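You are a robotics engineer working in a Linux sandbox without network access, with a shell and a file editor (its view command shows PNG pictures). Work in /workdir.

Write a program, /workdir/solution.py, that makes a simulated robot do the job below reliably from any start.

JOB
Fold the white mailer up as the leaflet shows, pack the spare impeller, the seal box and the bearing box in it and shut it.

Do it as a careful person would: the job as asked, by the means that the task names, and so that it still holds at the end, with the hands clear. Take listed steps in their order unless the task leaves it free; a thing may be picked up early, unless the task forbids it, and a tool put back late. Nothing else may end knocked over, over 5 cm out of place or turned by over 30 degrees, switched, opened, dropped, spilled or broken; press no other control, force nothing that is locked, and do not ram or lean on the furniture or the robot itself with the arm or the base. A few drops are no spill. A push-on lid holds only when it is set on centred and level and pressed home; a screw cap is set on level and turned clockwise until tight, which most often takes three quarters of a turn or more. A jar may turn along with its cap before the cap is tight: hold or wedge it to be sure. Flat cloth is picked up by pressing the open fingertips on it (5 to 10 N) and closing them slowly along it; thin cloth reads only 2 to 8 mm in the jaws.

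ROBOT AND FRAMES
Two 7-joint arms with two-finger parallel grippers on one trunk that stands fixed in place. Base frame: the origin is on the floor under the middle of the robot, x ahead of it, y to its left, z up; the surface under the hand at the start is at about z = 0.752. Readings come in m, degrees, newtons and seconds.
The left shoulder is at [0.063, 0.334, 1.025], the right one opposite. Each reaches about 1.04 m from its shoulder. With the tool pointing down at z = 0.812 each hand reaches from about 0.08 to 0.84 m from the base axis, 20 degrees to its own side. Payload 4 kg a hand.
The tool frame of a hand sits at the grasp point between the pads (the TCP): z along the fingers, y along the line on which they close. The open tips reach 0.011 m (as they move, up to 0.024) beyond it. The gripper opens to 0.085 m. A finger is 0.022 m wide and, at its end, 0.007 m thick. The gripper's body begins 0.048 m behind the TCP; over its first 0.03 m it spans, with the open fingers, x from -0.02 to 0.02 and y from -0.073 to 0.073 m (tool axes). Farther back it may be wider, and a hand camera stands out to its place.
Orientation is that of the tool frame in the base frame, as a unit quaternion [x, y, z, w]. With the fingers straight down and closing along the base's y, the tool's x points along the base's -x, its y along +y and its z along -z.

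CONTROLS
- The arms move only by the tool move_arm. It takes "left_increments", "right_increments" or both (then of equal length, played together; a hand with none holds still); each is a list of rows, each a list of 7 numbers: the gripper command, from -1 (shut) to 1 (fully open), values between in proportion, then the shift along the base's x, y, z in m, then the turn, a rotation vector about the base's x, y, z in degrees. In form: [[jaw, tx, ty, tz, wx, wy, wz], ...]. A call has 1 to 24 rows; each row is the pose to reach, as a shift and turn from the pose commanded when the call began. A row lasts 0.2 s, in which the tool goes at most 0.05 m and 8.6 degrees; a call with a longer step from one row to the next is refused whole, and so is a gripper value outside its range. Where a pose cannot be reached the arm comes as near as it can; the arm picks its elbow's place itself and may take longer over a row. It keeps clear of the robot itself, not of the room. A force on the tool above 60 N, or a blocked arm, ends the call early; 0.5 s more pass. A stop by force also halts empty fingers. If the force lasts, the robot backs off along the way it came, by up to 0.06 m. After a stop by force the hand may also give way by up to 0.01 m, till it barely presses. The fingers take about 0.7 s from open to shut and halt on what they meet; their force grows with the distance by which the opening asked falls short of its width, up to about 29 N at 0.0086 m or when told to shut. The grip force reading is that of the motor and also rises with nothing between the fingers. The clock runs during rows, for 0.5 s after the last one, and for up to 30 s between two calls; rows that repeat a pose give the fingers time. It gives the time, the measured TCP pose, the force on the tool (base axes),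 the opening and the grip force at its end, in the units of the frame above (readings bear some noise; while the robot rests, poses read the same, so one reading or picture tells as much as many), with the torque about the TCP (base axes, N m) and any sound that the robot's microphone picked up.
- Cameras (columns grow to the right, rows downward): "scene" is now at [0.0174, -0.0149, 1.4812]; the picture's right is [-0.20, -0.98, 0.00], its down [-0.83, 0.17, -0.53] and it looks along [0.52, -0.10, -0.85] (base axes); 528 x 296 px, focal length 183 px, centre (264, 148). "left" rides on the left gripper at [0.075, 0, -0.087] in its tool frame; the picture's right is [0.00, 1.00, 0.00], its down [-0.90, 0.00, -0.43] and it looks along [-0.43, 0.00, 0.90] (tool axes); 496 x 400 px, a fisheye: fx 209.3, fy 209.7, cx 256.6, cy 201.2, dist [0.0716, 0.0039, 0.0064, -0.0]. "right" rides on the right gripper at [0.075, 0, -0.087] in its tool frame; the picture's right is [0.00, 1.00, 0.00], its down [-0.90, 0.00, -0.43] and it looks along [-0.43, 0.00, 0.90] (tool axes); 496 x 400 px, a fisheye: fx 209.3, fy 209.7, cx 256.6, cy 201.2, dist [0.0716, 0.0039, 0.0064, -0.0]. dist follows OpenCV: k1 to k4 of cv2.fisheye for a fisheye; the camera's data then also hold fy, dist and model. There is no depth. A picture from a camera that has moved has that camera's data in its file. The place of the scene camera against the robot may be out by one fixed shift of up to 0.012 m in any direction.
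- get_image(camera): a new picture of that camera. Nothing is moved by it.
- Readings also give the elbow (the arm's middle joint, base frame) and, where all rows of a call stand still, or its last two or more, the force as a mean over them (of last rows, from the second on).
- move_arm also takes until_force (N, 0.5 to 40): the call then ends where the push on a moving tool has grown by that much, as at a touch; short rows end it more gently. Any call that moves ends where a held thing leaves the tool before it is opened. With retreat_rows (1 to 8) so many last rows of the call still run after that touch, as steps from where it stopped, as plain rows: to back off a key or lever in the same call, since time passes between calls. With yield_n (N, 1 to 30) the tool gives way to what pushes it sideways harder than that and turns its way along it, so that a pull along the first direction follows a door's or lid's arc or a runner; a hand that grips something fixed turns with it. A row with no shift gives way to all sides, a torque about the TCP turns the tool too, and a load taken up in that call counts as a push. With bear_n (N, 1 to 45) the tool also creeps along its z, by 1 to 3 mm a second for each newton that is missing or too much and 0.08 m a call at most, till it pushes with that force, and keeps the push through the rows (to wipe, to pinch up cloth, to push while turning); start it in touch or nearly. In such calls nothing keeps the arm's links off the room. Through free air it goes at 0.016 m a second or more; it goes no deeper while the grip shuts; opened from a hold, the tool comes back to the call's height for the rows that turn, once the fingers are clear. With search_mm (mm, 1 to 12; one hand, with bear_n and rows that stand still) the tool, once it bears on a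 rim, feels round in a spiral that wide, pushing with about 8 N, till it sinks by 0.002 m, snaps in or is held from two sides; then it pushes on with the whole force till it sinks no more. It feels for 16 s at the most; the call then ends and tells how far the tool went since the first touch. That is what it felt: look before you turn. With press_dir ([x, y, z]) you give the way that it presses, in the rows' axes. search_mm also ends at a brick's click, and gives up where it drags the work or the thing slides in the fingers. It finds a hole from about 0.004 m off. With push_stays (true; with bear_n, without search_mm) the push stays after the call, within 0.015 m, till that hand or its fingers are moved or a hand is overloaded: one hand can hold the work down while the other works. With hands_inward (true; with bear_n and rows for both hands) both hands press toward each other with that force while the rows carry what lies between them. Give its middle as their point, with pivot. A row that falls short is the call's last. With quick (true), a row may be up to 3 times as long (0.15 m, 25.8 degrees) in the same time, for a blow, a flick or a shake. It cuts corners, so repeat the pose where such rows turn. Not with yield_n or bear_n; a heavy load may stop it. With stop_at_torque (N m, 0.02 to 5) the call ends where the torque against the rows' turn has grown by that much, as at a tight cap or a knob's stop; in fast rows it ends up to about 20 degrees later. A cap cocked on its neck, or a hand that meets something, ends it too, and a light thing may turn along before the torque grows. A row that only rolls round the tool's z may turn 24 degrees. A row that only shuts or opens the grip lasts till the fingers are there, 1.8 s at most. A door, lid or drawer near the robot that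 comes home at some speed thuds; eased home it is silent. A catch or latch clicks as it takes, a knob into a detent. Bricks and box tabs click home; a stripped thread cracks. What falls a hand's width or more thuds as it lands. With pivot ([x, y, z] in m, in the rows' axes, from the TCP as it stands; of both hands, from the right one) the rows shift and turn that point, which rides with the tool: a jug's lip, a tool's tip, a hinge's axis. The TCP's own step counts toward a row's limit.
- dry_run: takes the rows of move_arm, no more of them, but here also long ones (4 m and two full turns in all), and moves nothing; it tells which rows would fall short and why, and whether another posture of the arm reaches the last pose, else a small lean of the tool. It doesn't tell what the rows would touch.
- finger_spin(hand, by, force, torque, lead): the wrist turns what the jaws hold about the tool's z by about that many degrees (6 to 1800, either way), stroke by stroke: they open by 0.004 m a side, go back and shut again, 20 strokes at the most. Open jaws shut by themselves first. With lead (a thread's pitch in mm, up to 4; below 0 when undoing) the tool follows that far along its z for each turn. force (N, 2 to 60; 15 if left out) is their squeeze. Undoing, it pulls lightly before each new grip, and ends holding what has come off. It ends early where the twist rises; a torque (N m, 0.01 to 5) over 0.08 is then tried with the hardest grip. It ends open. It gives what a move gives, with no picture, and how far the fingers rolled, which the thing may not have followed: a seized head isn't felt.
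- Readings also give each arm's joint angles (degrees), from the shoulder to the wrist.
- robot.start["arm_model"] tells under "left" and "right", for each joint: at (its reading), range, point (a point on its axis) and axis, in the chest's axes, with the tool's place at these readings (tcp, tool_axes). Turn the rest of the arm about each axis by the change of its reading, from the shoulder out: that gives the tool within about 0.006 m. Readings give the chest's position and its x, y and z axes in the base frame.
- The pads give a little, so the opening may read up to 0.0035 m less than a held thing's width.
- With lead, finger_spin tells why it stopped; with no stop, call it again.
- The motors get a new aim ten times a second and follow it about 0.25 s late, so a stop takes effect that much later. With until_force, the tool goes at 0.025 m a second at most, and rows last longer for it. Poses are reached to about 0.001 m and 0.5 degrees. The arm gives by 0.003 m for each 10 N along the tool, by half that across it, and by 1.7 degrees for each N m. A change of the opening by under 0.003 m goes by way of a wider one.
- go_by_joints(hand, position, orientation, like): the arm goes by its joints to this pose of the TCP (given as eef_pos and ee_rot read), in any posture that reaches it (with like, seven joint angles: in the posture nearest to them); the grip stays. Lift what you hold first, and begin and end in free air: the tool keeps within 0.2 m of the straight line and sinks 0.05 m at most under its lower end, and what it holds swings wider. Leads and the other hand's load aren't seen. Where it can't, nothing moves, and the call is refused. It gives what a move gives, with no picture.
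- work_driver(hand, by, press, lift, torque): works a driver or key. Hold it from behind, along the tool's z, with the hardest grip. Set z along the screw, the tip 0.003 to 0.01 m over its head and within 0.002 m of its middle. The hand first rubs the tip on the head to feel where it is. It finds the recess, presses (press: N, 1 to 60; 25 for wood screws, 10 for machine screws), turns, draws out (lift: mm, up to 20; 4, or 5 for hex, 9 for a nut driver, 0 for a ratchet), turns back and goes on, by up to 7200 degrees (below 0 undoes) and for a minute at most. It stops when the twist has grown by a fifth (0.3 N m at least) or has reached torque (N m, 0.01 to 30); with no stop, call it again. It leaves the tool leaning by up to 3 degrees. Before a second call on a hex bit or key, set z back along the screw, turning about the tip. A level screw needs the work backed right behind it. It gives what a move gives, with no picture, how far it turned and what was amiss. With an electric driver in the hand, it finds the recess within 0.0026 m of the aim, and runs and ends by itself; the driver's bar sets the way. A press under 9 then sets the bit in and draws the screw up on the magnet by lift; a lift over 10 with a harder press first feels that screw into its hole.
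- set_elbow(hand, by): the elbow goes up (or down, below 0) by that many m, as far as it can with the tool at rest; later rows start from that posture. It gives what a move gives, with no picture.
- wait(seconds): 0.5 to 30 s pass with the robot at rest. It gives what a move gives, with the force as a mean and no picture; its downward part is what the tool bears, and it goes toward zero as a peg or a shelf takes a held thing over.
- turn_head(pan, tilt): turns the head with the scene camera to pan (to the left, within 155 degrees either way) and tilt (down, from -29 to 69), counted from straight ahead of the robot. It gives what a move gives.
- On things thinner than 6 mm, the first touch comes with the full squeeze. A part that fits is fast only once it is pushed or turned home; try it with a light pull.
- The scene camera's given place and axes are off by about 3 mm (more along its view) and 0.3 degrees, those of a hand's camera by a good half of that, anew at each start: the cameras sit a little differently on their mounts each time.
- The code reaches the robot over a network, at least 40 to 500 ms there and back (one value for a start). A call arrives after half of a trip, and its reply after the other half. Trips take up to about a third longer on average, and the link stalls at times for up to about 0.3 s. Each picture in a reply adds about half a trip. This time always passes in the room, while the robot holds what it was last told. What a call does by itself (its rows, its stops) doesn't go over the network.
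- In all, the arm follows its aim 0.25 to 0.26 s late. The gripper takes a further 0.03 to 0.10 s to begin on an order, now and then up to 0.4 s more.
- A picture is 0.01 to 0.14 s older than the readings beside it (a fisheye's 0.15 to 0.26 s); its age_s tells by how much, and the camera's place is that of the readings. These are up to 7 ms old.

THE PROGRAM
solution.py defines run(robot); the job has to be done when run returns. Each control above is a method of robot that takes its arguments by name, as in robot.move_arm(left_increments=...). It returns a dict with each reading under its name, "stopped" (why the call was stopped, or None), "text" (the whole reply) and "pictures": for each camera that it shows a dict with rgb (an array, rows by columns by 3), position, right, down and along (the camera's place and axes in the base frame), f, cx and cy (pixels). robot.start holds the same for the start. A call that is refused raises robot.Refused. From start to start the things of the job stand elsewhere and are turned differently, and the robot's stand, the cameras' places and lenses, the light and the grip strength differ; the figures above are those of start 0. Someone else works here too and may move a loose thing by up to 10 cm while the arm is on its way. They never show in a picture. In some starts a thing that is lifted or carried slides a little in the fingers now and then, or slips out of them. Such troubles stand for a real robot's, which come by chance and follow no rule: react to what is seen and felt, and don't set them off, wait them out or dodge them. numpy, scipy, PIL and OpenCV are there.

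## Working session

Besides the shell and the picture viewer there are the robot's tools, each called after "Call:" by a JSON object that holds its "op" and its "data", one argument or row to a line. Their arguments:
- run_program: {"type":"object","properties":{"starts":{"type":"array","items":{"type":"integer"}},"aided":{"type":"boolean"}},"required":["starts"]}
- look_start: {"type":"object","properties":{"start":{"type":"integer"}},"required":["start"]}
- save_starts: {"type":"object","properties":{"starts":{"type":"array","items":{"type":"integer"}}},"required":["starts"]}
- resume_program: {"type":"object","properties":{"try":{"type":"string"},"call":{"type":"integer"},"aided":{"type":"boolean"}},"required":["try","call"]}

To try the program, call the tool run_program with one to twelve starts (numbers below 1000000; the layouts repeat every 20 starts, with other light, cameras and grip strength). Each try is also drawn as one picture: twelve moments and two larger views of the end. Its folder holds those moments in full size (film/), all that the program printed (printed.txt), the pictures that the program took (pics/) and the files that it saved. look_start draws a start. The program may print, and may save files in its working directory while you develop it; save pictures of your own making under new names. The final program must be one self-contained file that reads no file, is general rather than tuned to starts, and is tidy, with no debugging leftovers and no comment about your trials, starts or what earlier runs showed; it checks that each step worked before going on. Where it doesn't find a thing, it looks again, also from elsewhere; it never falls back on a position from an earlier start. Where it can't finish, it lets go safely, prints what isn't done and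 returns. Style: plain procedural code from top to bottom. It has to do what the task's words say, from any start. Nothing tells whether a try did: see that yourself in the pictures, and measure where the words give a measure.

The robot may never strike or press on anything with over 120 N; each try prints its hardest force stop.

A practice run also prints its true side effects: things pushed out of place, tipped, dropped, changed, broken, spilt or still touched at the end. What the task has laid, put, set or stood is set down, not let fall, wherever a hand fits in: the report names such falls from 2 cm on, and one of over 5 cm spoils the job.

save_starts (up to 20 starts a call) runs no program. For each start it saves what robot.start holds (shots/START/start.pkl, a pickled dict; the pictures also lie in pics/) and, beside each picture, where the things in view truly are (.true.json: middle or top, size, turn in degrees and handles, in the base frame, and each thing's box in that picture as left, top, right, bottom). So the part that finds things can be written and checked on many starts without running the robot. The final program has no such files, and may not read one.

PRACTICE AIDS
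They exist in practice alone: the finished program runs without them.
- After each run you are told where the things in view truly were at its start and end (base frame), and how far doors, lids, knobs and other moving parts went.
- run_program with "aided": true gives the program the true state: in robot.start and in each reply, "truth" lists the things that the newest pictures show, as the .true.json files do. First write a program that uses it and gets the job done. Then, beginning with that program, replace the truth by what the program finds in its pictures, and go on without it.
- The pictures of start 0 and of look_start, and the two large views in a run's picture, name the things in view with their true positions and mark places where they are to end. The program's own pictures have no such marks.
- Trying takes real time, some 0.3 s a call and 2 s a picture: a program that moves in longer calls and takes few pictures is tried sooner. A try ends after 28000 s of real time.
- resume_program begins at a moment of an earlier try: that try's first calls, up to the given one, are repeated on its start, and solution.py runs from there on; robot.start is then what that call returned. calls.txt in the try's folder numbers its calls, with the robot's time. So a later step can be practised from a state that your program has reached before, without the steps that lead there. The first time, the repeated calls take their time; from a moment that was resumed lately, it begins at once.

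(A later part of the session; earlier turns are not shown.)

```bash
cd /workdir; cat src/g_fold.py src/h_main.py; cat dev/build.sh dev/dbg.py dev/show.sh dev/v.py
```

```text
# ---------------------------------------------------------------- folding

def route_to_work():
    """Places of the blank from where it lies to where it is folded, a quarter turn apart at most."""
    front, right, left = state["mat"]
    goal = np.array([front + (160 if front < 335 else 92), np.clip(0, right + 480, left - 480), -90])
    turn = wrap(state["box"][2] + 90)
    state["box"][2] = turn - 90
    if abs(turn) < 100:
        return [state["box"].copy(), goal]
    return [state["box"].copy(), np.array([front + 150, goal[1], turn / 2 - 90]), goal]


def slide_blank(goal):
    """Slide the blank along the table with a fingertip in each of two opposite corners."""
    start = state["box"].copy()
    ways = [(a, b) for a in (1, -1) for b in (1, -1)]
    a, b = max(ways, key=lambda way: min(turned((145 * way[0], 64 * way[1]), yaw)[1]
                                         for yaw in np.linspace(start[2], goal[2], 5)))
    rolls = {"left": -180 * np.floor((min(start[2], goal[2]) + 95) / 180),
             "right": -180 * np.ceil((max(start[2], goal[2]) + 85) / 180)}

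    def cage(play, height, place=None):
        return {hand: pose((s * a * (145 + play), s * b * (64.5 + play), height), roll=rolls[hand], place=place)
                for hand, s in zip(HANDS, (1, -1))}

    for _ in range(3):
        start = state["box"].copy()
        move(**cage(7, 110))
        locate([see(hand) for hand in HANDS])
        state["box"][2] = start[2] + wrap(state["box"][2] - start[2])
        if np.linalg.norm(state["box"] - start) < 10:
            break
    start = state["box"].copy()
    move(**cage(7, 25))
    move(**cage(7, -1), step=5)
    if max(tips_at(hand)[2] for hand in HANDS) > 5:
        raise Trouble("a finger did not reach the table")
    move(**cage(0.5, -1), step=4)
    path = [cage(0.5, -1, place) for place in np.linspace(start, goal, 2 + int(np.abs((goal - start) / (10, 10, 3)).max()))]
    move(**{hand: [poses[hand] for poses in path] for hand in HANDS}, step=15)
    state["box"] = np.array(goal)
    move(**cage(5, 3))
    move(**cage(5, 130))


def fold_front():
    """Prise the front wall up by its edge and bend it well past upright, so that it stays."""
    def at(angle, r=60):
        over = np.clip((angle - 54) / 60, 0, 1)
        point = (-25 - 25 * over, -WALL_V - r * cosd(angle), HALF + r * sind(angle))
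        return on_panel(point, (0, sind(angle), cosd(angle)), (-20 * over, -10 * over))

    def edge(v, z):
        return pose((-25, v, z), against=(0, 1, 0))

    move(left=[edge(-131, z) for z in (120, 50, 25, 12, 8, 6)],
         right=[pose((15, 38, 120), (25, 20)), *landing((15, 38, 5), (25, 20))])
    press("right", 32, 8)
    move(left=edge(-128, -2), step=5)
    inward = dict(bear_n=15, press_dir=direction((0, 1, 0)).tolist())
    move(left=state["left"], hold=3, **inward)
    move(left=[shifted("left", (0, 74.6 * (1 - cosd(a)), 74.6 * sind(a))) for a in range(3, 55, 3)], **inward)
    move(left=[at(62, 70), at(70, 66)] + [at(a) for a in range(80, 136, 9)])
    move(left=[at(a) for a in (140, 144, 148, 152)], step=4)
    pause(18)
    move(left=[at(a) for a in range(140, 69, -10)])
    release("right")
    move(left=[shifted("left", (0, 0, 80)), lookout(-1)], right=[shifted("right", (20, 10, 80)), lookout(1)])
    state["folds"]["front"] = 90


def fold_back():
    """Crease the back wall by tipping the floor up, then get under the lid and bend the wall over."""
    def handle(angle, gap, r=45):
        lean = 0.45 * angle
        point = (45, WALL_V * (1 - 2 * cosd(angle)) + r * sind(lean), HALF + 2 * WALL_V * sind(angle) + r * cosd(lean))
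        return pose(point, (10, lean), -90, gap)

    def at(angle, u, r, lean):
        return on_panel((u, WALL_V + r * cosd(angle), HALF + r * sind(angle)), (0, -sind(angle), cosd(angle)), lean, -15)

    def beneath(angle, lean):
        q = pose((78, WALL_V + 208 * cosd(angle), HALF + 208 * sind(angle)), lean, -15)
        normal = direction((0, -sind(angle), cosd(angle)))
        local = np.clip(4 * attitude(q).inv().apply(normal), -1, 1)
        q[:3] -= attitude(q).apply([11 * local[0], 7 * local[1], -20]) + HALF * normal
        return q

    move(right=[handle(0, 40, 130), handle(0, 40, 70), handle(0, 40)],
         left=[pose((-60, 105, 130), (-25, 15), 90), *landing((-60, 105, 6), (-25, 15), 90)])
    press("left", 22, 8)
    pinch("right", handle(0, 0))
    move(right=[handle(a, 0) for a in range(6, 67, 6)], hold=2)
    move(right=[handle(a, 0) for a in range(58, 29, -7)])
    release("left", (-15, 10, 35))
    move(left=[shifted("left", (-40, 0, 70)), pose((-130, 40, 150), (-30, 0), 45)])
    move(right=[handle(a, 0) for a in range(21, -1, -7)], left=pose((-100, 0, 130), (-25, -10)))
    move(left=[pose((-55, -10, 100), (-25, -10)), *landing((-55, -10, 6), (-25, -10))])
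    press("left", 20, 8)
    move(right=handle(0, 30), hold=2)
    move(right=[handle(0, 30, 110), pose((200, 100, 130), (35, 0), -45), pose((200, 250, 70), (52, 0), -15),
                pose((125, 250, 20), (52, 0), -15)])
    move(right=[pose((85, 252, 16), (52, 0), -15), pose((64, 254, 22), (52, 0), -15)], step=25)
    move(right=[beneath(20, (52, 0)), beneath(30, (52, 2)), beneath(40, (52, 4))], step=30)
    rise = [beneath(52, (52, 6)), beneath(65, (52, 10)), beneath(76, (52, 12)),
            at(88, 55, 200, (50, 14)), at(100, 55, 198, (50, 16))]
    move(right=rise, step=30)
    move(right=rise[-2::-1], step=30)
    release("left")
    move(left=[pose((-65, -15, 110), (-30, 0), against=DOWN), pose((-150, -20, 100), (-45, 0), against=DOWN),
               *landing((-150, -20, 8), (-45, 0))])
    press("left", 20, 10)
    move(right=rise + [at(112, 55, 192, (48, 20)), at(126, 50, 180, (35, 24))], step=30)
    down = [at(127, 40, 140, (15, 24)), at(128, 30, 100, (5, 22)), at(129, 30, 62, (0, 20)), at(135, 30, 62, (0, 15))]
    move(right=down[:3], step=30)
    move(right=down[3:] + [at(a, 30, 62, (0, 10)) for a in (143, 148, 152)], step=4)
    pause(18)
    move(right=down[::-1] + [at(123, 50, 180, (35, 24)), at(110, 55, 192, (48, 20)),
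                             at(95, 55, 198, (50, 16)), at(75, 55, 200, (50, 14))])
    release("left", (-20, 0, 35))
    move(right=[shifted("right", (90, 10, 20)), lookout(1)], left=[pose((-230, -20, 130), (-25, 0)), lookout(-1)])
    state["folds"].update(front=82, back=88)


def fold_ears(s):
    """Swing the two ears of one side in, well past square, with the other hand on the floor."""
    pusher, holder = hands_of(s)
    lean = (-8 * s, -8)

    def beside(u, v, z, tilt=54):
        return pose((u * s, v, z), (tilt * s, 0), -10 * s)

    def ear(end, angle):
        away = -10 * np.clip((angle - 90) / 50, 0, 1) * (end > 0)
        point = (s * (90 + 33 * cosd(angle)), end * (WALL_V - 33 * sind(angle)), 17)
        return on_panel(point, (-s * sind(angle), -end * cosd(angle), 0), (54 * s, away), -10 * s)

    way_in = [pose((-200 * s, -25, 180), (-20 * s, -10)), pose((-90 * s, -25, 170), (-20 * s, -10)),
              pose((-10 * s, -12, 120), lean)]
    move_pair(s, [beside(240, 70, 160, 20), beside(230, 70, 120, 40), beside(190, 90, 40)],
              way_in + landing((0, -5, 6), lean))
    press(holder, 20, 6)
    for end in (1, -1):
        swing = [*range(-30, 91, 15), *np.linspace(100, 163 + 3 * end, 7)]
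        move_one(pusher, [beside(180, 92 * end, 25), beside(125, 92 * end, 18)] + [ear(end, a) for a in swing], hold=12)
        move_one(pusher, [ear(end, a) for a in range(145, 64, -20)] + [beside(175, 20 * end, 25)])
    move_one(pusher, beside(220, -25, 120, 30))
    release(holder)
    move_one(holder, way_in[::-1])
    state["folds"].update({("back ear", s): 88, ("front ear", s): 88, "back": 80})


def fold_side(s):
    """Raise a side wall, roll its inner wall over the ears and press the tab home."""
    pusher, holder = hands_of(s)

    def grip(gap, z=45):
        return pose((-s * (25 + 0.3 * (z - 45)), -WALL_V, z), (-28 * s, 0), 90 * s, gap)

    def behind(u, v):
        return pose((u * s, v, 105), (50 * s, 10), -10 * s, against=(0, -1, 0))

    def low(u, z):
        return pose((u * s, -8, z), (52 * s, 0), -12 * s)

    def raising(angle, lean):
        point = (s * (WALL_U + 130 * cosd(angle)), -8, HALF + 130 * sind(angle))
        normal = (-s * sind(angle), 0, cosd(angle))
        return on_panel(point, normal, (s * lean, -6 * angle / 90), -12 * s * (lean / 52) ** 2)

    def rolling(angle, lean, gap=None):
        across = np.array([cosd(lean), -sind(lean)])
        finger = np.array([WALL_U - 7 * sind(angle / 2) - 50 * sind(angle) + HALF * cosd(angle),
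                           RIM + 7 * cosd(angle / 2) + 50 * cosd(angle) + HALF * sind(angle)])
        finger += 7 * np.clip((105 - angle) / 30, 0, 1) * across
        gap = gap or (96.5 - finger[0]) / across[0]
        u, z = finger + across * gap / 2
        return pose((s * u, -8, z), (s * lean, -7), 0, gap)

    def closing(u, z, lean):
        across = np.array([cosd(lean), -sind(lean)])
        gap = (95.5 - u - 40 * sind(lean)) / across[0]
        u, z = np.array([u, z]) + across * gap / 2
        return pose((s * u, -8, z), (s * lean, -7), 0, gap)

    def astride(z, gap, v=-8):
        return pose((90 * s, v, z), (0, -7), 0, gap)

    move_pair(s, pose((240 * s, -20, 150), (30 * s, 0), -12 * s),
              [pose((-220 * s, -50, 180), (-15 * s, 0), 20 * s), pose((-90 * s, -60, 170), (-25 * s, 0), 60 * s, 30),
               grip(45, 130), grip(45, 70), grip(45)])
    pinch(holder, grip(0))
    if ("outer", -s) not in state["folds"]:
        move_one(pusher, [behind(220, 60), behind(170, 110), behind(110, 105), behind(105, 60)])
        move_one(pusher, behind(105, 38), step=6, hold=5)
        move_one(pusher, [behind(105, 70), behind(220, 75)])
    move_one(pusher, [low(300, 70), low(290, 25)])
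    move_one(holder, swung(grip(0), (-s * WALL_U, 0, 0), (0, -s, 0), 10), turn=4)
    move_one(pusher, [low(245, 16), low(222, 16)], step=25)
    move_pair(s, low(222, 35), grip(0), turn=4)
    move_one(pusher, [raising(*way) for way in ((30, 52), (45, 50), (60, 45), (70, 40), (80, 35), (90, 30))], step=30)
    move_one(pusher, [rolling(*way) for way in ((20, 28, 15), (45, 25, 45), (70, 20, 62), (90, 18), (110, 14),
                                                (135, 8), (150, 2))], step=15)
    clicks = state["clicks"]
    for way in ((66, 27, -3), (70, 26, -8), (73, 27, -10), (76, 29, -10), (80, 31, -10), (84, 33, -8), (87, 33, 0)):
        move_one(pusher, closing(*way), step=10)
    move_one(pusher, astride(32, 7), hold=2)
    move_one(pusher, astride(14, 7), step=3)
    move_one(pusher, astride(20, 30), hold=3)
    move_one(pusher, [astride(110, 30, -16), astride(110, 0, -16), astride(90, 0, -5)], hold=2)
    move_one(pusher, pose((88 * s, -5, 72), (0, -7), against=DOWN), step=3, hold=2)
    move_one(pusher, [astride(110, 0, -16), pose((200 * s, -40, 170), (15 * s, -7))])
    move_one(holder, grip(30), hold=2)
    move_one(holder, [grip(30, 130), pose((-200 * s, -60, 170), (-25 * s, 0), 30 * s)])
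    if state["clicks"] == clicks:
        raise Trouble("the side wall's tab did not click home")
    state["folds"].update({("outer", s): 90, ("top", s): 84, ("inner", s): 96, "front": 90, "back": 90})


def fold_wing(s):
    """Swing a wing of the lid in, well past square, with the other hand on the tuck."""
    pusher, holder = hands_of(s)

    def grip(gap, z=212):
        return pose((20 * s, WALL_V, z), (-25 * s, 0), 90 * s, gap)

    def beside(u, v, z, tilt=54):
        return pose((u * s, v, z), (tilt * s, 0), -10 * s)

    def wing(angle):
        point = (s * (81.5 + 45 * cosd(angle)), WALL_V - 45 * sind(angle), 122)
        lean = (54 * s, -8 * np.clip((angle - 90) / 50, 0, 1))
        return on_panel(point, (-s * sind(angle), -cosd(angle), 0), lean, -10 * s)

    move_pair(s, [beside(240, 60, 170, 20), beside(240, 60, 160, 40), beside(200, 100, 130)],
              [pose((-200 * s, 20, 290), (-15 * s, 0), 10 * s), pose((-60 * s, 20, 290), (-25 * s, 0), 45 * s, 30),
               grip(55, 275), grip(55)])
    pinch(holder, grip(0))
    swing = [*range(-20, 91, 11), *np.linspace(100, 160, 7)]
    move_one(pusher, [beside(130, 95, 122)] + [wing(a) for a in swing], hold=12)
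    move_one(pusher, [wing(a) for a in range(145, 74, -14)] + [beside(190, 0, 130)])
    move_one(holder, grip(40), hold=2)
    move_pair(s, beside(240, 0, 200, 30), [grip(40, 285), pose((-220 * s, 20, 280), (-20 * s, 0), 30 * s)])
    state["folds"]["wing", s] = 89


def apex(lid):
    """Where the tuck's crease is (v, z) when the lid stands so many degrees above shut."""
    return np.array([WALL_V - LID * cosd(lid), RIM + LID * sind(lid)])


def hold_rim():
    """Pin the box down by its left wall."""
    def rim(u, z, roll=270):
        return pose((u, 0, z), (-22, 0), roll, 60)

    move(left=[rim(-220, 200, 150), rim(-170, 200)] + [rim(-99, z) for z in (130, 100, 88, 83)])
    press("left", 25, 77)


def crease_tuck():
    """Pinch the tuck and turn it forward while the lid leans back."""
    def grip(lid, tuck, gap, r=36):
        u = 5 + (r - 36) / 4
        q = swung(pose((0, 0, 0), (14, 0), -90, gap), (0, 0, 0), (1, 0, 0), 90 - lid + tuck)
        q[:3] = to_base((u, *(apex(lid) + r * np.array([-cosd(lid - tuck), sind(lid - tuck)]))))
        return q

    move(right=[pose((200, 50, 295), (14, 0), -45, 50), grip(90, 0, 50, 120), grip(90, 0, 50, 100), grip(90, 0, 50)])
    pinch("right", grip(90, 0, 0))
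    move(right=[grip(*way, 0) for way in ((97, 25), (108, 55), (120, 85), (128, 105), (132, 115))], turn=6, hold=10)
    move(right=[grip(120, 90, 0), grip(105, 68, 0)], turn=6)
    move(right=grip(105, 68, 40), hold=2)
    move(right=[grip(105, 68, 40, 100), pose((20, 0, 280), (8, -10), -90, 70)])
    state["folds"].update(back=82, lid=-7, tuck=56)


def shut_lid():
    """Bring the lid down with the jaws astride the tuck's crease, then push it home."""
    def jaws(middle, gap, lean):
        return pose((10, middle[0], middle[1] + 1.5), (8, lean), -90, gap)

    def astride(lid, tuck, gap, lean=0, r=None, back=0, off=0):
        along = np.array([-cosd(lid - tuck), sind(lid - tuck)])
        tuck_out = np.array([along[1], -along[0]])
        lid_out = np.array([sind(lid), cosd(lid)])
        across = np.array([cosd(lean), -sind(lean)])
        finger = (HALF + off) * tuck_out + 7 * np.clip(0.5 + 3 * tuck_out @ across, 0, 1) * (across + along)
        r = r or (HALF - (finger + gap * across) @ lid_out) / (along @ lid_out)
        return jaws(apex(lid) + (back, 0) + finger + r * along + across * gap / 2, gap, lean)

    def on_lid(lid, r, gap, lean=0):
        finger = (WALL_V - r * cosd(lid) + HALF * sind(lid), RIM + r * sind(lid) + HALF * cosd(lid))
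        return jaws(finger - np.array([cosd(lean), -sind(lean)]) * gap / 2, gap, lean)

    move(right=[pose((10, 80, 270), (8, 0), -90, 70), pose((10, 120, 245), (8, 0), -90, 70)])
    move(right=[astride(105, 56, 70, 0, 35, 10, 20), astride(105, 56, 70, 0, 35, 10), astride(98, 66, 70, 0, 35, 10),
                astride(90, 80, 70, 0, 35, 8), astride(82, 94, 60, 0, 35, 5), astride(75, 103, 52, 0, 36, 3),
                astride(67, 110, 44, 0, 38, 1)], step=8, hold=2)
    move(right=[astride(lid, tuck, 44, lean) for lid, tuck, lean in (
        (58, 115, -4), (50, 119, -7), (44, 120, -10), (38, 119, -12), (32, 116, -12), (26, 112, -11),
        (20, 107, -10), (15, 103, -8))], step=6)
    move(right=[on_lid(14, 58, 60, -8), on_lid(12, 64, 66, -4), on_lid(10, 70, 66), on_lid(2, 75, 66),
                on_lid(-6, 75, 66)], step=4, hold=5)
    move(right=shifted("right", (0, 0, 60)))
    state["folds"].update(back=91, lid=91, tuck=88)


# ---------------------------------------------------------------- the job

def recover(trouble):
    """Let go and draw both hands back along their own axes, then up."""
    print("trouble:", trouble)
    raise trouble


def lay_out():
    find_parts(list(PARTS))
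    route = route_to_work()
    clear_the_way(route)
    for goal in route[1:]:
        slide_blank(goal)
    look()


def run(robot):
    state.clear()
    state.update(robot=robot, reading=robot.start, adrift=set(HANDS), clicks=0, mounts={}, folds={}, parts={},
                 box=np.array([450.0, 0.0, -90.0]))
    for hand in HANDS:
        state[hand] = measured(hand, min(opening(hand), 85))
    survey()
    lay_out()
    fold_front()
    look()
    fold_back()
    look()
    for s in (1, -1):
        fold_ears(s)
    for s in (1, -1):
        look()
        fold_side(s)
    look()
    for name in PACKING:
        pack(name)
    look()
    for s in (1, -1):
        fold_wing(s)
    look()
    hold_rim()
    crease_tuck()
    shut_lid()
    release("left", (-15, 0, 35))
    look()
#!/bin/bash
# build.sh [final | TRY CALL 'python body']
cd /workdir; cat src/[a-h]_*.py > solution.py
[ "$1" = final ] && exit
cat dev/dbg.py >> solution.py
if [ -n "$1" ]; then python3 - "$@" >> solution.py <<'EOP'
import sys,textwrap
print("_STATE=%r\n_CALL=%s\ndef _resume():\n%s"%(open("runs/%s/state_%s.pk"%(sys.argv[1],sys.argv[2]),"rb").read(),sys.argv[2],textwrap.indent(sys.argv[3],"    ")))
EOP
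fi
python3 -c "import ast;ast.parse(open('solution.py').read())"


# ======== development only
import sys as _sys, pickle as _pk, traceback as _tb, builtins as _b
def _log(*a):
    with open("log.txt", "a") as f: f.write(" ".join(str(x) for x in a) + "\n")
def print(*a): _log("PRINT", *a); _b.print(*a)
def _fm(v, k=0): return "(" + ",".join("%.*f" % (k, x) for x in v) + ")"
_D = dict(n=0, T={}, last={}, call=0)
def _where():
    f = _sys._getframe(2); names = []
    while f:
        if f.f_code.co_name not in ("send", "move", "move_one", "move_pair", "call", "run", "_run", "wrapped", "<lambda>", "see", "settle_arm", "press", "pinch", "release", "pause", "<listcomp>") and f.f_globals is globals(): names.append("%s:%d" % (f.f_code.co_name, f.f_lineno))
        f = f.f_back
    return names[0] if names else "run"
class _Robot:
    def __init__(s, r): s.r = r; s.start = r.start; s.Refused = r.Refused
    def __getattr__(s, name):
        def call(**k):
            w = _where()
            try: r = getattr(s.r, name)(**k)
            except s.r.Refused as e: _log("REFUSED", w, name, e); raise
            _D["call"] += 1
            T = {t["name"].replace("white mailer ", ""): t for t in (r.get("truth") or [])}
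            if name == "get_image":
                _D["n"] += 1
                _pk.dump(dict(r["pictures"][k["camera"]], truth=r.get("truth"), state={a: b for a, b in state.items() if a in ("box", "folds", "mounts", "parts", "mat")}), open("%03d_%s_%s.pkl" % (_D["n"], w.split(":")[0].replace("_", ""), k["camera"]), "wb"))
            line = "#%d %.0fs %s %s" % (_D["call"], r.get("t", 0), w, {"move_arm": "", "go_by_joints": "J"}.get(name, name))
            if name != "get_image":
                old = state.get("reading"); state["reading"] = r
                for h in HANDS:
                    if h + "_increments" in k or k.get("hand") == h or np.linalg.norm(force(h)) > 3:
                        line += " %s%sF%s" % (h[0].upper(), _fm(tips_at(h)), _fm(force(h))) + ("g%.1f" % opening(h) if opening(h) > 0.5 else "")
                with open("joints.txt", "a") as f: f.write("%d %s %s %s\n" % (_D["call"], w, _fm(r["left_joint angles"]), _fm(r["right_joint angles"])))
                state["reading"] = old
            ch = ""
            for n, t in sorted(T.items()):
                if "now" in t: v = "%.0f" % (t["now"] + 1e-3); key = "".join(x[0] for x in n.split()) if n != "lid" else n; v = "0" if v == "-0" else v; sh = v
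                elif "centre" in t and n in ("white mailer", *PARTS):
                    key = n.split()[-1][:3] if n in ("white mailer", "spare impeller") else n[:3]; v = str(t["centre"]) + str(t["yaw"]) + str(t.get("tilt"))
                    sh = _fm(to_box(np.array(t["centre"]) * 1000)) + "y%.0f" % wrap(t["yaw"] - state["box"][2]) + ("t%.0f" % t["tilt"] if t.get("tilt") else "")
                else: continue
                if _D["last"].get(key, "0") != v: ch += " %s=%s" % (key, sh)
                _D["last"][key] = v
            _D["T"].update(T)
            ex = [l for l in r["text"].split("\n") if l and not l.startswith(("t:", "left", "right", "chest", "head", "stops so far", "stopped"))] if name != "get_image" else []
            _log(line + (" |" + ch if ch else "") + (" TEXT " + str(ex) if ex else "") + (" STOP " + r["stopped"] if r.get("stopped") else ""))
            return r
        return call
_fit_mailer = fit_mailer
def fit_mailer(*a, **k):
    v, c, s = r = _fit_mailer(*a, **k); t = _D["T"].get("white mailer")
    _log("   FIT", _fm([v["x"], v["y"], v["yaw"]], 1), ("err" + _fm([v["x"] - t["centre"][0] * 1000, v["y"] - t["centre"][1] * 1000, wrap(v["yaw"] - t["yaw"])], 1)) if t else "", c, "%.2f" % s,
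         " ".join("%s=%.0f" % (n if isinstance(n, str) else ("r" if n[1] > 0 else "l") + n[0].replace(" ", ""), v[n]) for n in a[2]))
    return r
def _mark(f):
    def wrapped(*a, **k):
        _log("== %s%s @%d" % (f.__name__, a if len(str(a)) < 30 else "", _D["call"]), " ".join("%s=%s" % kv for kv in _D["last"].items() if len(kv[1]) < 5 and kv[1] != "0"))
        _pk.dump({a: b for a, b in state.items() if a not in ("robot", "reading")}, open("state_%d.pk" % _D["call"], "wb"))
        return f(*a, **k)
    return wrapped
for _n in "survey lay_out park slide_blank fold_front fold_back fold_ears fold_side pack fold_wing hold_rim crease_tuck shut_lid".split():
    if _n in globals(): globals()[_n] = _mark(globals()[_n])
_run = run
def run(robot):
    try:
        if "_resume" in globals():
            state.clear(); state.update(_pk.loads(_STATE), robot=_Robot(robot), reading=robot.start); _D["call"] = _CALL; _resume()
        else: _run(_Robot(robot))
    except Exception: _log("CRASH", _tb.format_exc()[-900:])
    _log("== END", " ".join("%s=%s" % kv for kv in _D["last"].items() if len(kv[1]) < 5 and kv[1] != "0"))
#!/bin/bash
# show.sh [cols scale]: log of the newest run and a montage of its pictures
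cd /workdir; date +%H:%M; d=$(ls -d runs/* | tail -1); echo $d; cat $d/log.txt; tail -5 $d/printed.txt; ls $d/*.pkl >/dev/null 2>&1 && python3 dev/mont.py /tmp/m.png ${1:-3} ${2:-1} $d/*.pkl
import pickle, glob, time, numpy as np, cv2
for f in ('a_head','b_shape','c_vision'): exec(open(f'/workdir/src/{f}.py').read())
np.set_printoptions(precision=2,suppress=True,linewidth=160)
state['mounts']={}
def load(f):
    p=pickle.load(open(f,'rb')); return prepared(p,f.split('_')[-1][:-4])
def tr(v,n='white mailer'):
    for t in v['truth'] or []:
        if t['name']==n: return np.r_[np.array(t['centre'][:2])*1000,t['yaw']]
def overlay(view,slabs,reach=3):
    im=cv2.resize(np.clip(view['rgb'],0,255).astype(np.uint8),None,fx=2,fy=2,interpolation=cv2.INTER_CUBIC)
    for s in slabs:
        for p in project(view,s)[0].reshape(-1,2): cv2.circle(im,tuple(np.int32((p*2+0.5)*16)),6,(0,0,255),-1,cv2.LINE_AA,4)
    m=outline_matches(view,slabs,reach,None)
    for p in m[3]: cv2.circle(im,tuple(np.int32((p*2+0.5)*16)),14,(255,0,0),-1,cv2.LINE_AA,4)
    return im
```

```bash
cd /workdir; dev/build.sh; wc solution.py
```

```text
 1227  7485 56353 solution.py
```

Call:
{"op": "run_program", "data": {
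  "starts": [14,6,17,10],
  "aided": true
}}

```text
start 14: the program ran to its end; ended at 352 s after 179 calls; force stops 0; side effects: none; picture: runs/040_start14/film.png
truly, at the start (base frame, m): white mailer middle [0.436, -0.028, 0.753], turned -81.0 degrees; spare impeller middle [0.352, 0.368, 0.76], turned 37.0 degrees; white mailer inside top [0.44, -0.027, 0.755], turned -81.0 degrees; seal box middle [0.596, -0.29, 0.76], turned -121.0 degrees; bearing box middle [0.35, -0.283, 0.76], turned 121.0 degrees; white mailer right inner wall middle [0.469, -0.237, 0.753], turned to 0.0 degrees (shut 90.0, open 0.0); white mailer right wall top middle [0.463, -0.197, 0.753], turned to 0.0 degrees (shut 90.0, open 0.0); white mailer right outer wall middle [0.457, -0.157, 0.753], turned to -0.0 degrees (shut 90.0, open 0.0); white mailer right back ear middle [0.54, -0.125, 0.753], turned to 0.0 degrees (shut 90.0, open 0.0); white mailer left wall top middle [0.409, 0.142, 0.753], turned to 0.0 degrees (shut 90.0, open 0.0); white mailer left inner wall middle [0.403, 0.181, 0.753], turned to 0.0 degrees (shut 90.0, open 0.0); white mailer left outer wall middle [0.416, 0.102, 0.753], turned to -0.0 degrees (shut 90.0, open 0.0); white mailer right front ear middle [0.367, -0.153, 0.753], turned to -0.0 degrees (shut 90.0, open 0.0); white mailer left back ear middle [0.505, 0.097, 0.753], turned to 0.0 degrees (shut 90.0, open 0.0); white mailer right lid wing middle [0.626, -0.109, 0.753], turned to 0.0 degrees (shut 90.0, open 0.0); white mailer left front ear middle [0.332, 0.07, 0.753], turned to -0.0 degrees (shut 90.0, open 0.0)
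truly, at the end (base frame, m): white mailer middle [0.445, 0.001, 0.753], turned -90.0 degrees; spare impeller middle [0.352, 0.368, 0.76], turned 37.0 degrees; white mailer inside top [0.449, 0.001, 0.755], turned -90.0 degrees; seal box middle [0.596, -0.29, 0.76], turned -121.0 degrees; bearing box middle [0.35, -0.283, 0.76], turned 121.0 degrees; white mailer right lid wing middle [0.508, -0.109, 0.877], turned to 1.2 degrees (shut 90.0, open 0.0); white mailer right wall top middle [0.445, -0.09, 0.829], turned to 85.0 degrees (shut 90.0, open 0.0); white mailer right back ear middle [0.478, -0.089, 0.792], turned to 89.4 degrees (shut 90.0, open 0.0); white mailer right outer wall middle [0.446, -0.093, 0.791], turned to 89.6 degrees (shut 90.0, open 0.0); white mailer right inner wall middle [0.445, -0.086, 0.792], turned to 94.4 degrees (shut 90.0, open 0.0); white mailer tuck flap middle [0.516, 0.001, 0.961], turned to 1.0 degrees (shut 90.0, open 0.0); white mailer lid middle [0.509, 0.001, 0.878], turned to 0.8 degrees (shut 90.0, open 0.0); white mailer left front ear middle [0.416, 0.091, 0.79], turned to 89.5 degrees (shut 90.0, open 0.0); white mailer left outer wall middle [0.445, 0.094, 0.791], turned to 89.6 degrees (shut 90.0, open 0.0); white mailer back wall middle [0.501, 0.001, 0.791], turned to 84.2 degrees (shut 90.0, open 0.0); white mailer left wall top middle [0.445, 0.091, 0.829], turned to 87.8 degrees (shut 90.0, open 0.0)
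truly, parts that move: white mailer right inner wall turns from 90 (shut) to 0 (open) degrees: 0 at the start, 0 to 107.9 on the way, 94.4 at the end; white mailer right wall top turns from 90 (shut) to 0 (open) degrees: 0 at the start, 0 to 94.1 on the way, 85 at the end; white mailer right outer wall turns from 90 (shut) to 0 (open) degrees: -0 at the start, -0 to 90.3 on the way, 89.6 at the end; white mailer right back ear turns from 90 (shut) to 0 (open) degrees: 0 at the start, -25.8 to 155.9 on the way, 89.4 at the end; white mailer left wall top turns from 90 (shut) to 0 (open) degrees: 0 at the start, 0 to 93.4 on the way, 87.8 at the end; white mailer left inner wall turns from 90 (shut) to 0 (open) degrees: 0 at the start, 0 to 110.8 on the way, 91.7 at the end; white mailer left outer wall turns from 90 (shut) to 0 (open) degrees: -0 at the start, -0.1 to 90.3 on the way, 89.6 at the end; white mailer right front ear turns from 90 (shut) to 0 (open) degrees: -0 at the start, -30.1 to 155.8 on the way, 89.5 at the end

start 6: the program ran to its end; ended at 97 s after 61 calls; force stops 1, the hardest at 69 N; side effects: none; picture: runs/040_start6/film.png
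truly, at the start (base frame, m): white mailer middle [0.564, -0.017, 0.753], turned 110.0 degrees; spare impeller middle [0.407, 0.263, 0.76], turned -16.0 degrees; white mailer inside top [0.56, -0.019, 0.755], turned 110.0 degrees; seal box middle [0.532, -0.24, 0.76], turned -73.0 degrees; bearing box middle [0.368, -0.459, 0.76], turned -179.0 degrees; white mailer right back ear middle [0.443, 0.058, 0.753], turned to 0.0 degrees (shut 90.0, open 0.0); white mailer right wall top middle [0.504, 0.144, 0.753], turned to 0.0 degrees (shut 90.0, open 0.0); white mailer right outer wall middle [0.518, 0.106, 0.753], turned to -0.0 degrees (shut 90.0, open 0.0); white mailer right inner wall middle [0.49, 0.181, 0.753], turned to 0.0 degrees (shut 90.0, open 0.0); white mailer right lid wing middle [0.361, 0.025, 0.753], turned to 0.0 degrees (shut 90.0, open 0.0); white mailer right front ear middle [0.607, 0.119, 0.753], turned to -0.0 degrees (shut 90.0, open 0.0); white mailer back wall middle [0.48, -0.048, 0.753], turned to -0.0 degrees (shut 90.0, open 0.0); white mailer left lid wing middle [0.437, -0.181, 0.753], turned to 0.0 degrees (shut 90.0, open 0.0); white mailer left inner wall middle [0.637, -0.216, 0.753], turned to 0.0 degrees (shut 90.0, open 0.0); white mailer left back ear middle [0.521, -0.153, 0.753], turned to 0.0 degrees (shut 90.0, open 0.0); white mailer left wall top middle [0.623, -0.178, 0.753], turned to 0.0 degrees (shut 90.0, open 0.0)
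truly, at the end (base frame, m): white mailer middle [0.437, 0.003, 0.754], turned -171.0 degrees; spare impeller middle [0.349, 0.312, 0.76], turned -16.0 degrees; white mailer inside top [0.438, -0.001, 0.755], turned -171.0 degrees; seal box middle [0.584, -0.353, 0.76], turned -73.0 degrees; bearing box middle [0.368, -0.459, 0.76], turned -179.0 degrees; white mailer back wall middle [0.452, -0.085, 0.753], turned to -0.0 degrees (shut 90.0, open 0.0); white mailer front wall middle [0.423, 0.09, 0.754], turned to 0.1 degrees (shut 90.0, open 0.0); white mailer lid middle [0.466, -0.172, 0.754], turned to 0.0 degrees (shut 90.0, open 0.0); white mailer right back ear middle [0.34, -0.102, 0.754], turned to 0.1 degrees (shut 90.0, open 0.0); white mailer right front ear middle [0.312, 0.071, 0.754], turned to 0.1 degrees (shut 90.0, open 0.0); white mailer left back ear middle [0.563, -0.065, 0.754], turned to 0.0 degrees (shut 90.0, open 0.0); white mailer left front ear middle [0.534, 0.107, 0.754], turned to 0.1 degrees (shut 90.0, open 0.0); white mailer right lid wing middle [0.358, -0.188, 0.754], turned to 0.1 degrees (shut 90.0, open 0.0); white mailer right outer wall middle [0.308, -0.019, 0.753], turned to -0.0 degrees (shut 90.0, open 0.0); white mailer left lid wing middle [0.574, -0.153, 0.754], turned to 0.1 degrees (shut 90.0, open 0.0); white mailer left outer wall middle [0.567, 0.024, 0.753], turned to -0.0 degrees (shut 90.0, open 0.0)
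truly, parts that move: white mailer right back ear turns from 90 (shut) to 0 (open) degrees: 0 at the start, 0 to 0.1 on the way, 0.1 at the end; white mailer right wall top turns from 90 (shut) to 0 (open) degrees: 0 at the start, 0 to 0.1 on the way, 0.1 at the end; white mailer right outer wall turns from 90 (shut) to 0 (open) degrees: -0 at the start, -0 to -0 on the way, -0 at the end; white mailer right inner wall turns from 90 (shut) to 0 (open) degrees: 0 at the start, 0 to 0 on the way, -0 at the end; white mailer right lid wing turns from 90 (shut) to 0 (open) degrees: 0 at the start, 0 to 0.1 on the way, 0.1 at the end; white mailer right front ear turns from 90 (shut) to 0 (open) degrees: -0 at the start, -0 to 0.1 on the way, 0.1 at the end; white mailer back wall turns from 90 (shut) to 0 (open) degrees: -0 at the start, -0 to -0 on the way, -0 at the end; white mailer left lid wing turns from 90 (shut) to 0 (open) degrees: 0 at the start, 0 to 0.1 on the way, 0.1 at the end

start 17: the program ran to its end; ended at 615 s after 301 calls; force stops 0; side effects: none; picture: runs/040_start17/film.png
truly, at the start (base frame, m): white mailer middle [0.559, -0.032, 0.753], turned -120.0 degrees; spare impeller middle [0.512, 0.337, 0.76], turned -50.0 degrees; white mailer inside top [0.563, -0.034, 0.755], turned -120.0 degrees; seal box middle [0.563, -0.266, 0.76], turned -25.0 degrees; bearing box middle [0.612, -0.338, 0.76], turned 88.0 degrees; white mailer right inner wall middle [0.455, -0.216, 0.753], turned to 0.0 degrees (shut 90.0, open 0.0); white mailer right back ear middle [0.58, -0.174, 0.753], turned to 0.0 degrees (shut 90.0, open 0.0); white mailer right wall top middle [0.475, -0.182, 0.753], turned to 0.0 degrees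 (shut 90.0, open 0.0); white mailer right lid wing middle [0.658, -0.214, 0.753], turned to 0.0 degrees (shut 90.0, open 0.0); white mailer right outer wall middle [0.495, -0.146, 0.753], turned to -0.0 degrees (shut 90.0, open 0.0); white mailer front wall middle [0.482, 0.011, 0.753], turned to -0.0 degrees (shut 90.0, open 0.0); white mailer left front ear middle [0.539, 0.109, 0.753], turned to -0.0 degrees (shut 90.0, open 0.0); white mailer right front ear middle [0.428, -0.087, 0.753], turned to -0.0 degrees (shut 90.0, open 0.0); white mailer back wall middle [0.637, -0.076, 0.753], turned to -0.0 degrees (shut 90.0, open 0.0); white mailer lid middle [0.713, -0.119, 0.753], turned to -0.0 degrees (shut 90.0, open 0.0); white mailer left outer wall middle [0.624, 0.082, 0.753], turned to -0.0 degrees (shut 90.0, open 0.0)
truly, at the end (base frame, m): white mailer right wall top middle [0.532, -0.09, 0.829], turned to 85.0 degrees (shut 90.0, open 0.0); white mailer left wall top middle [0.542, 0.091, 0.829], turned to 83.0 degrees (shut 90.0, open 0.0); white mailer right lid wing middle [0.53, -0.081, 0.809], turned to 89.4 degrees (shut 90.0, open 0.0); white mailer left lid wing middle [0.539, 0.082, 0.809], turned to 91.9 degrees (shut 90.0, open 0.0); white mailer right outer wall middle [0.532, -0.093, 0.791], turned to 89.7 degrees (shut 90.0, open 0.0); white mailer left outer wall middle [0.542, 0.094, 0.791], turned to 89.7 degrees (shut 90.0, open 0.0); white mailer left inner wall middle [0.542, 0.087, 0.793], turned to 96.4 degrees (shut 90.0, open 0.0); white mailer lid middle [0.538, 0.0, 0.837], turned to 79.4 degrees (shut 90.0, open 0.0); white mailer back wall middle [0.588, -0.002, 0.791], turned to 91.0 degrees (shut 90.0, open 0.0); white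 mailer tuck flap middle [0.489, 0.003, 0.811], turned to 99.0 degrees (shut 90.0, open 0.0); white mailer front wall middle [0.485, 0.003, 0.791], turned to 89.6 degrees (shut 90.0, open 0.0); leaflet middle [1.008, 0.059, 0.885], turned -94.0 degrees
truly, parts that move: white mailer right inner wall turns from 90 (shut) to 0 (open) degrees: 0 at the start, 0 to 104.9 on the way, 94.4 at the end; white mailer right back ear turns from 90 (shut) to 0 (open) degrees: 0 at the start, -25.2 to 155.8 on the way, 89.5 at the end; white mailer right wall top turns from 90 (shut) to 0 (open) degrees: 0 at the start, 0 to 91.1 on the way, 85 at the end; white mailer right lid wing turns from 90 (shut) to 0 (open) degrees: 0 at the start, 0 to 157.7 on the way, 89.4 at the end; white mailer right outer wall turns from 90 (shut) to 0 (open) degrees: -0 at the start, -0 to 90.3 on the way, 89.7 at the end; white mailer front wall turns from 90 (shut) to 0 (open) degrees: -0 at the start, -0.9 to 148 on the way, 89.6 at the end; white mailer left front ear turns from 90 (shut) to 0 (open) degrees: -0 at the start, -31.4 to 155.6 on the way, 89.5 at the end; white mailer right front ear turns from 90 (shut) to 0 (open) degrees: -0 at the start, -31.4 to 156.4 on the way, 89.5 at the end

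start 10: the program ran to its end; ended at 117 s after 68 calls; force stops 0; side effects: kit mailer back is still touched; picture: runs/040_start10/film.png
truly, at the start (base frame, m): white mailer middle [0.38, 0.057, 0.753], turned -81.0 degrees; spare impeller middle [0.453, 0.419, 0.76], turned 121.0 degrees; white mailer inside top [0.384, 0.057, 0.755], turned -81.0 degrees; seal box middle [0.3, -0.147, 0.76], turned -68.0 degrees; bearing box middle [0.473, -0.325, 0.76], turned 37.0 degrees; white mailer left lid wing middle [0.535, 0.193, 0.753], turned to 0.0 degrees (shut 90.0, open 0.0); white mailer left back ear middle [0.448, 0.182, 0.753], turned to 0.0 degrees (shut 90.0, open 0.0); white mailer left wall top middle [0.352, 0.226, 0.753], turned to 0.0 degrees (shut 90.0, open 0.0); white mailer left outer wall middle [0.359, 0.186, 0.753], turned to -0.0 degrees (shut 90.0, open 0.0); white mailer left inner wall middle [0.346, 0.266, 0.753], turned to 0.0 degrees (shut 90.0, open 0.0); white mailer lid middle [0.554, 0.085, 0.753], turned to -0.0 degrees (shut 90.0, open 0.0); white mailer back wall middle [0.468, 0.071, 0.753], turned to -0.0 degrees (shut 90.0, open 0.0); white mailer right inner wall middle [0.414, -0.152, 0.753], turned to 0.0 degrees (shut 90.0, open 0.0); white mailer right wall top middle [0.408, -0.113, 0.753], turned to 0.0 degrees (shut 90.0, open 0.0); white mailer right back ear middle [0.485, -0.04, 0.753], turned to 0.0 degrees (shut 90.0, open 0.0); white mailer tuck flap middle [0.637, 0.099, 0.753], turned to -0.0 degrees (shut 90.0, open 0.0)
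truly, at the end (base frame, m): white mailer middle [0.393, 0.002, 0.754], turned -89.0 degrees; spare impeller middle [0.453, 0.419, 0.76], turned 121.0 degrees; white mailer inside top [0.397, 0.002, 0.755], turned -89.0 degrees; seal box middle [0.293, -0.306, 0.76], turned -68.0 degrees; bearing box middle [0.473, -0.325, 0.76], turned 37.0 degrees; white mailer left back ear middle [0.48, 0.116, 0.754], turned to 0.2 degrees (shut 90.0, open 0.0); white mailer back wall middle [0.483, 0.003, 0.753], turned to -0.0 degrees (shut 90.0, open 0.0); white mailer left lid wing middle [0.567, 0.114, 0.754], turned to 0.3 degrees (shut 90.0, open 0.0); white mailer front wall middle [0.306, 0.001, 0.762], turned to 12.6 degrees (shut 90.0, open 0.0); white mailer right front ear middle [0.308, -0.112, 0.762], turned to 0.0 degrees (shut 90.0, open 0.0); white mailer lid middle [0.57, 0.004, 0.753], turned to 0.1 degrees (shut 90.0, open 0.0); white mailer right outer wall middle [0.395, -0.129, 0.754], turned to 0.6 degrees (shut 90.0, open 0.0); white mailer left outer wall middle [0.392, 0.133, 0.754], turned to 0.6 degrees (shut 90.0, open 0.0); white mailer right wall top middle [0.396, -0.17, 0.754], turned to 0.0 degrees (shut 90.0, open 0.0); white mailer left wall top middle [0.391, 0.174, 0.754], turned to -0.0 degrees (shut 90.0, open 0.0); white mailer tuck flap middle [0.654, 0.005, 0.754], turned to 0.0 degrees (shut 90.0, open 0.0)
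truly, parts that move: white mailer left lid wing turns from 90 (shut) to 0 (open) degrees: 0 at the start, 0 to 0.3 on the way, 0.3 at the end; white mailer left back ear turns from 90 (shut) to 0 (open) degrees: 0 at the start, 0 to 0.2 on the way, 0.2 at the end; white mailer left wall top turns from 90 (shut) to 0 (open) degrees: 0 at the start, 0 to 0 on the way, -0 at the end; white mailer left outer wall turns from 90 (shut) to 0 (open) degrees: -0 at the start, -0 to 0.6 on the way, 0.6 at the end; white mailer left inner wall turns from 90 (shut) to 0 (open) degrees: 0 at the start, 0 to 0 on the way, -0 at the end; white mailer lid turns from 90 (shut) to 0 (open) degrees: -0 at the start, -0 to 0.1 on the way, 0.1 at the end; white mailer back wall turns from 90 (shut) to 0 (open) degrees: -0 at the start, -0 to 0.2 on the way, -0 at the end; white mailer right inner wall turns from 90 (shut) to 0 (open) degrees: 0 at the start, 0 to 0 on the way, 0 at the end
```

```bash
cd /workdir; for s in 14 6 10; do echo "#### $s"; tail -n 22 runs/040_start$s/log.txt | cut -c1-260; done
```

```text
#### 14
#178 351s pick:710  L(-368,-92,26)F(-0,-0,1)g44.1
#179 352s pick:711  L(-368,-92,35)F(-0,0,-0)g44.3
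CRASH Traceback (most recent call last):
  File "solution.py", line 1225, in run
    else: _run(_Robot(robot))
          ~~~~^^^^^^^^^^^^^^^
  File "solution.py", line 1147, in run
    pack(name)
    ~~~~^^^^^^
  File "solution.py", line 1216, in wrapped
    return f(*a, **k)
  File "solution.py", line 778, in pack
    hand, width, height = pick(name, lean, lengthwise=True)
                          ~~~~^^^^^^^^^^^^^^^^^^^^^^^^^^^^^
  File "solution.py", line 712, in pick
    check_grip(hand, name, width)
    ~~~~~~~~~~^^^^^^^^^^^^^^^^^^^
  File "solution.py", line 718, in check_grip
    raise Trouble(f"the {name} is not in the fingers")
<run_path>.Trouble: the spare impeller is not in the fingers

== END lbe=89 lfe=90 liw=92 low=90 lwt=88 rbe=89 rfe=90 riw=94 rlw=1 row=90 rwt=85 llw=1 bw=84 fw=90 lid=1 tf=1
#### 6
CRASH Traceback (most recent call last):
  File "solution.py", line 1225, in run
    else: _run(_Robot(robot))
          ~~~~^^^^^^^^^^^^^^^
  File "solution.py", line 1135, in run
    lay_out()
    ~~~~~~~^^
  File "solution.py", line 1216, in wrapped
    return f(*a, **k)
  File "solution.py", line 1124, in lay_out
    slide_blank(goal)
    ~~~~~~~~~~~^^^^^^
  File "solution.py", line 1216, in wrapped
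    return f(*a, **k)
  File "solution.py", line 830, in slide_blank
    move(**cage(7, 110))
    ~~~~^^^^^^^^^^^^^^^^
  File "solution.py", line 499, in move
    raise Trouble(stopped)
<run_path>.Trouble: stopped in row 6 (left hand): the force on the tool passed its limit at 69 N (the readings are from after the stop) (hand on the other arm); the commanded pose is now the measured one

== END 
#### 10
   FIT (393.8,2.0,-89.2) err(0.8,-0.0,-0.2) 700 0.97 front=100
== fold_back() @65 low=1 row=1 fw=13
#66 114s fold_back:891  L(-60,105,12)F(-1,-0,-1) R(45,-52,47)F(-1,1,-1)g40.3
#67 116s fold_back:893  L(-60,105,7)F(-4,-4,21) | mai=(-0,-1,2)y0
#68 117s fold_back:894  L(-60,105,7)F(-4,-3,22) R(45,-52,47)F(0,0,0)
CRASH Traceback (most recent call last):
  File "solution.py", line 1225, in run
    else: _run(_Robot(robot))
          ~~~~^^^^^^^^^^^^^^^
  File "solution.py", line 1138, in run
    fold_back()
    ~~~~~~~~~^^
  File "solution.py", line 1216, in wrapped
    return f(*a, **k)
  File "solution.py", line 894, in fold_back
    pinch("right", handle(0, 0))
    ~~~~~^^^^^^^^^^^^^^^^^^^^^^^
  File "solution.py", line 551, in pinch
    raise Trouble("the fingers missed the card")
<run_path>.Trouble: the fingers missed the card

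== END low=1 row=1 fw=13
```

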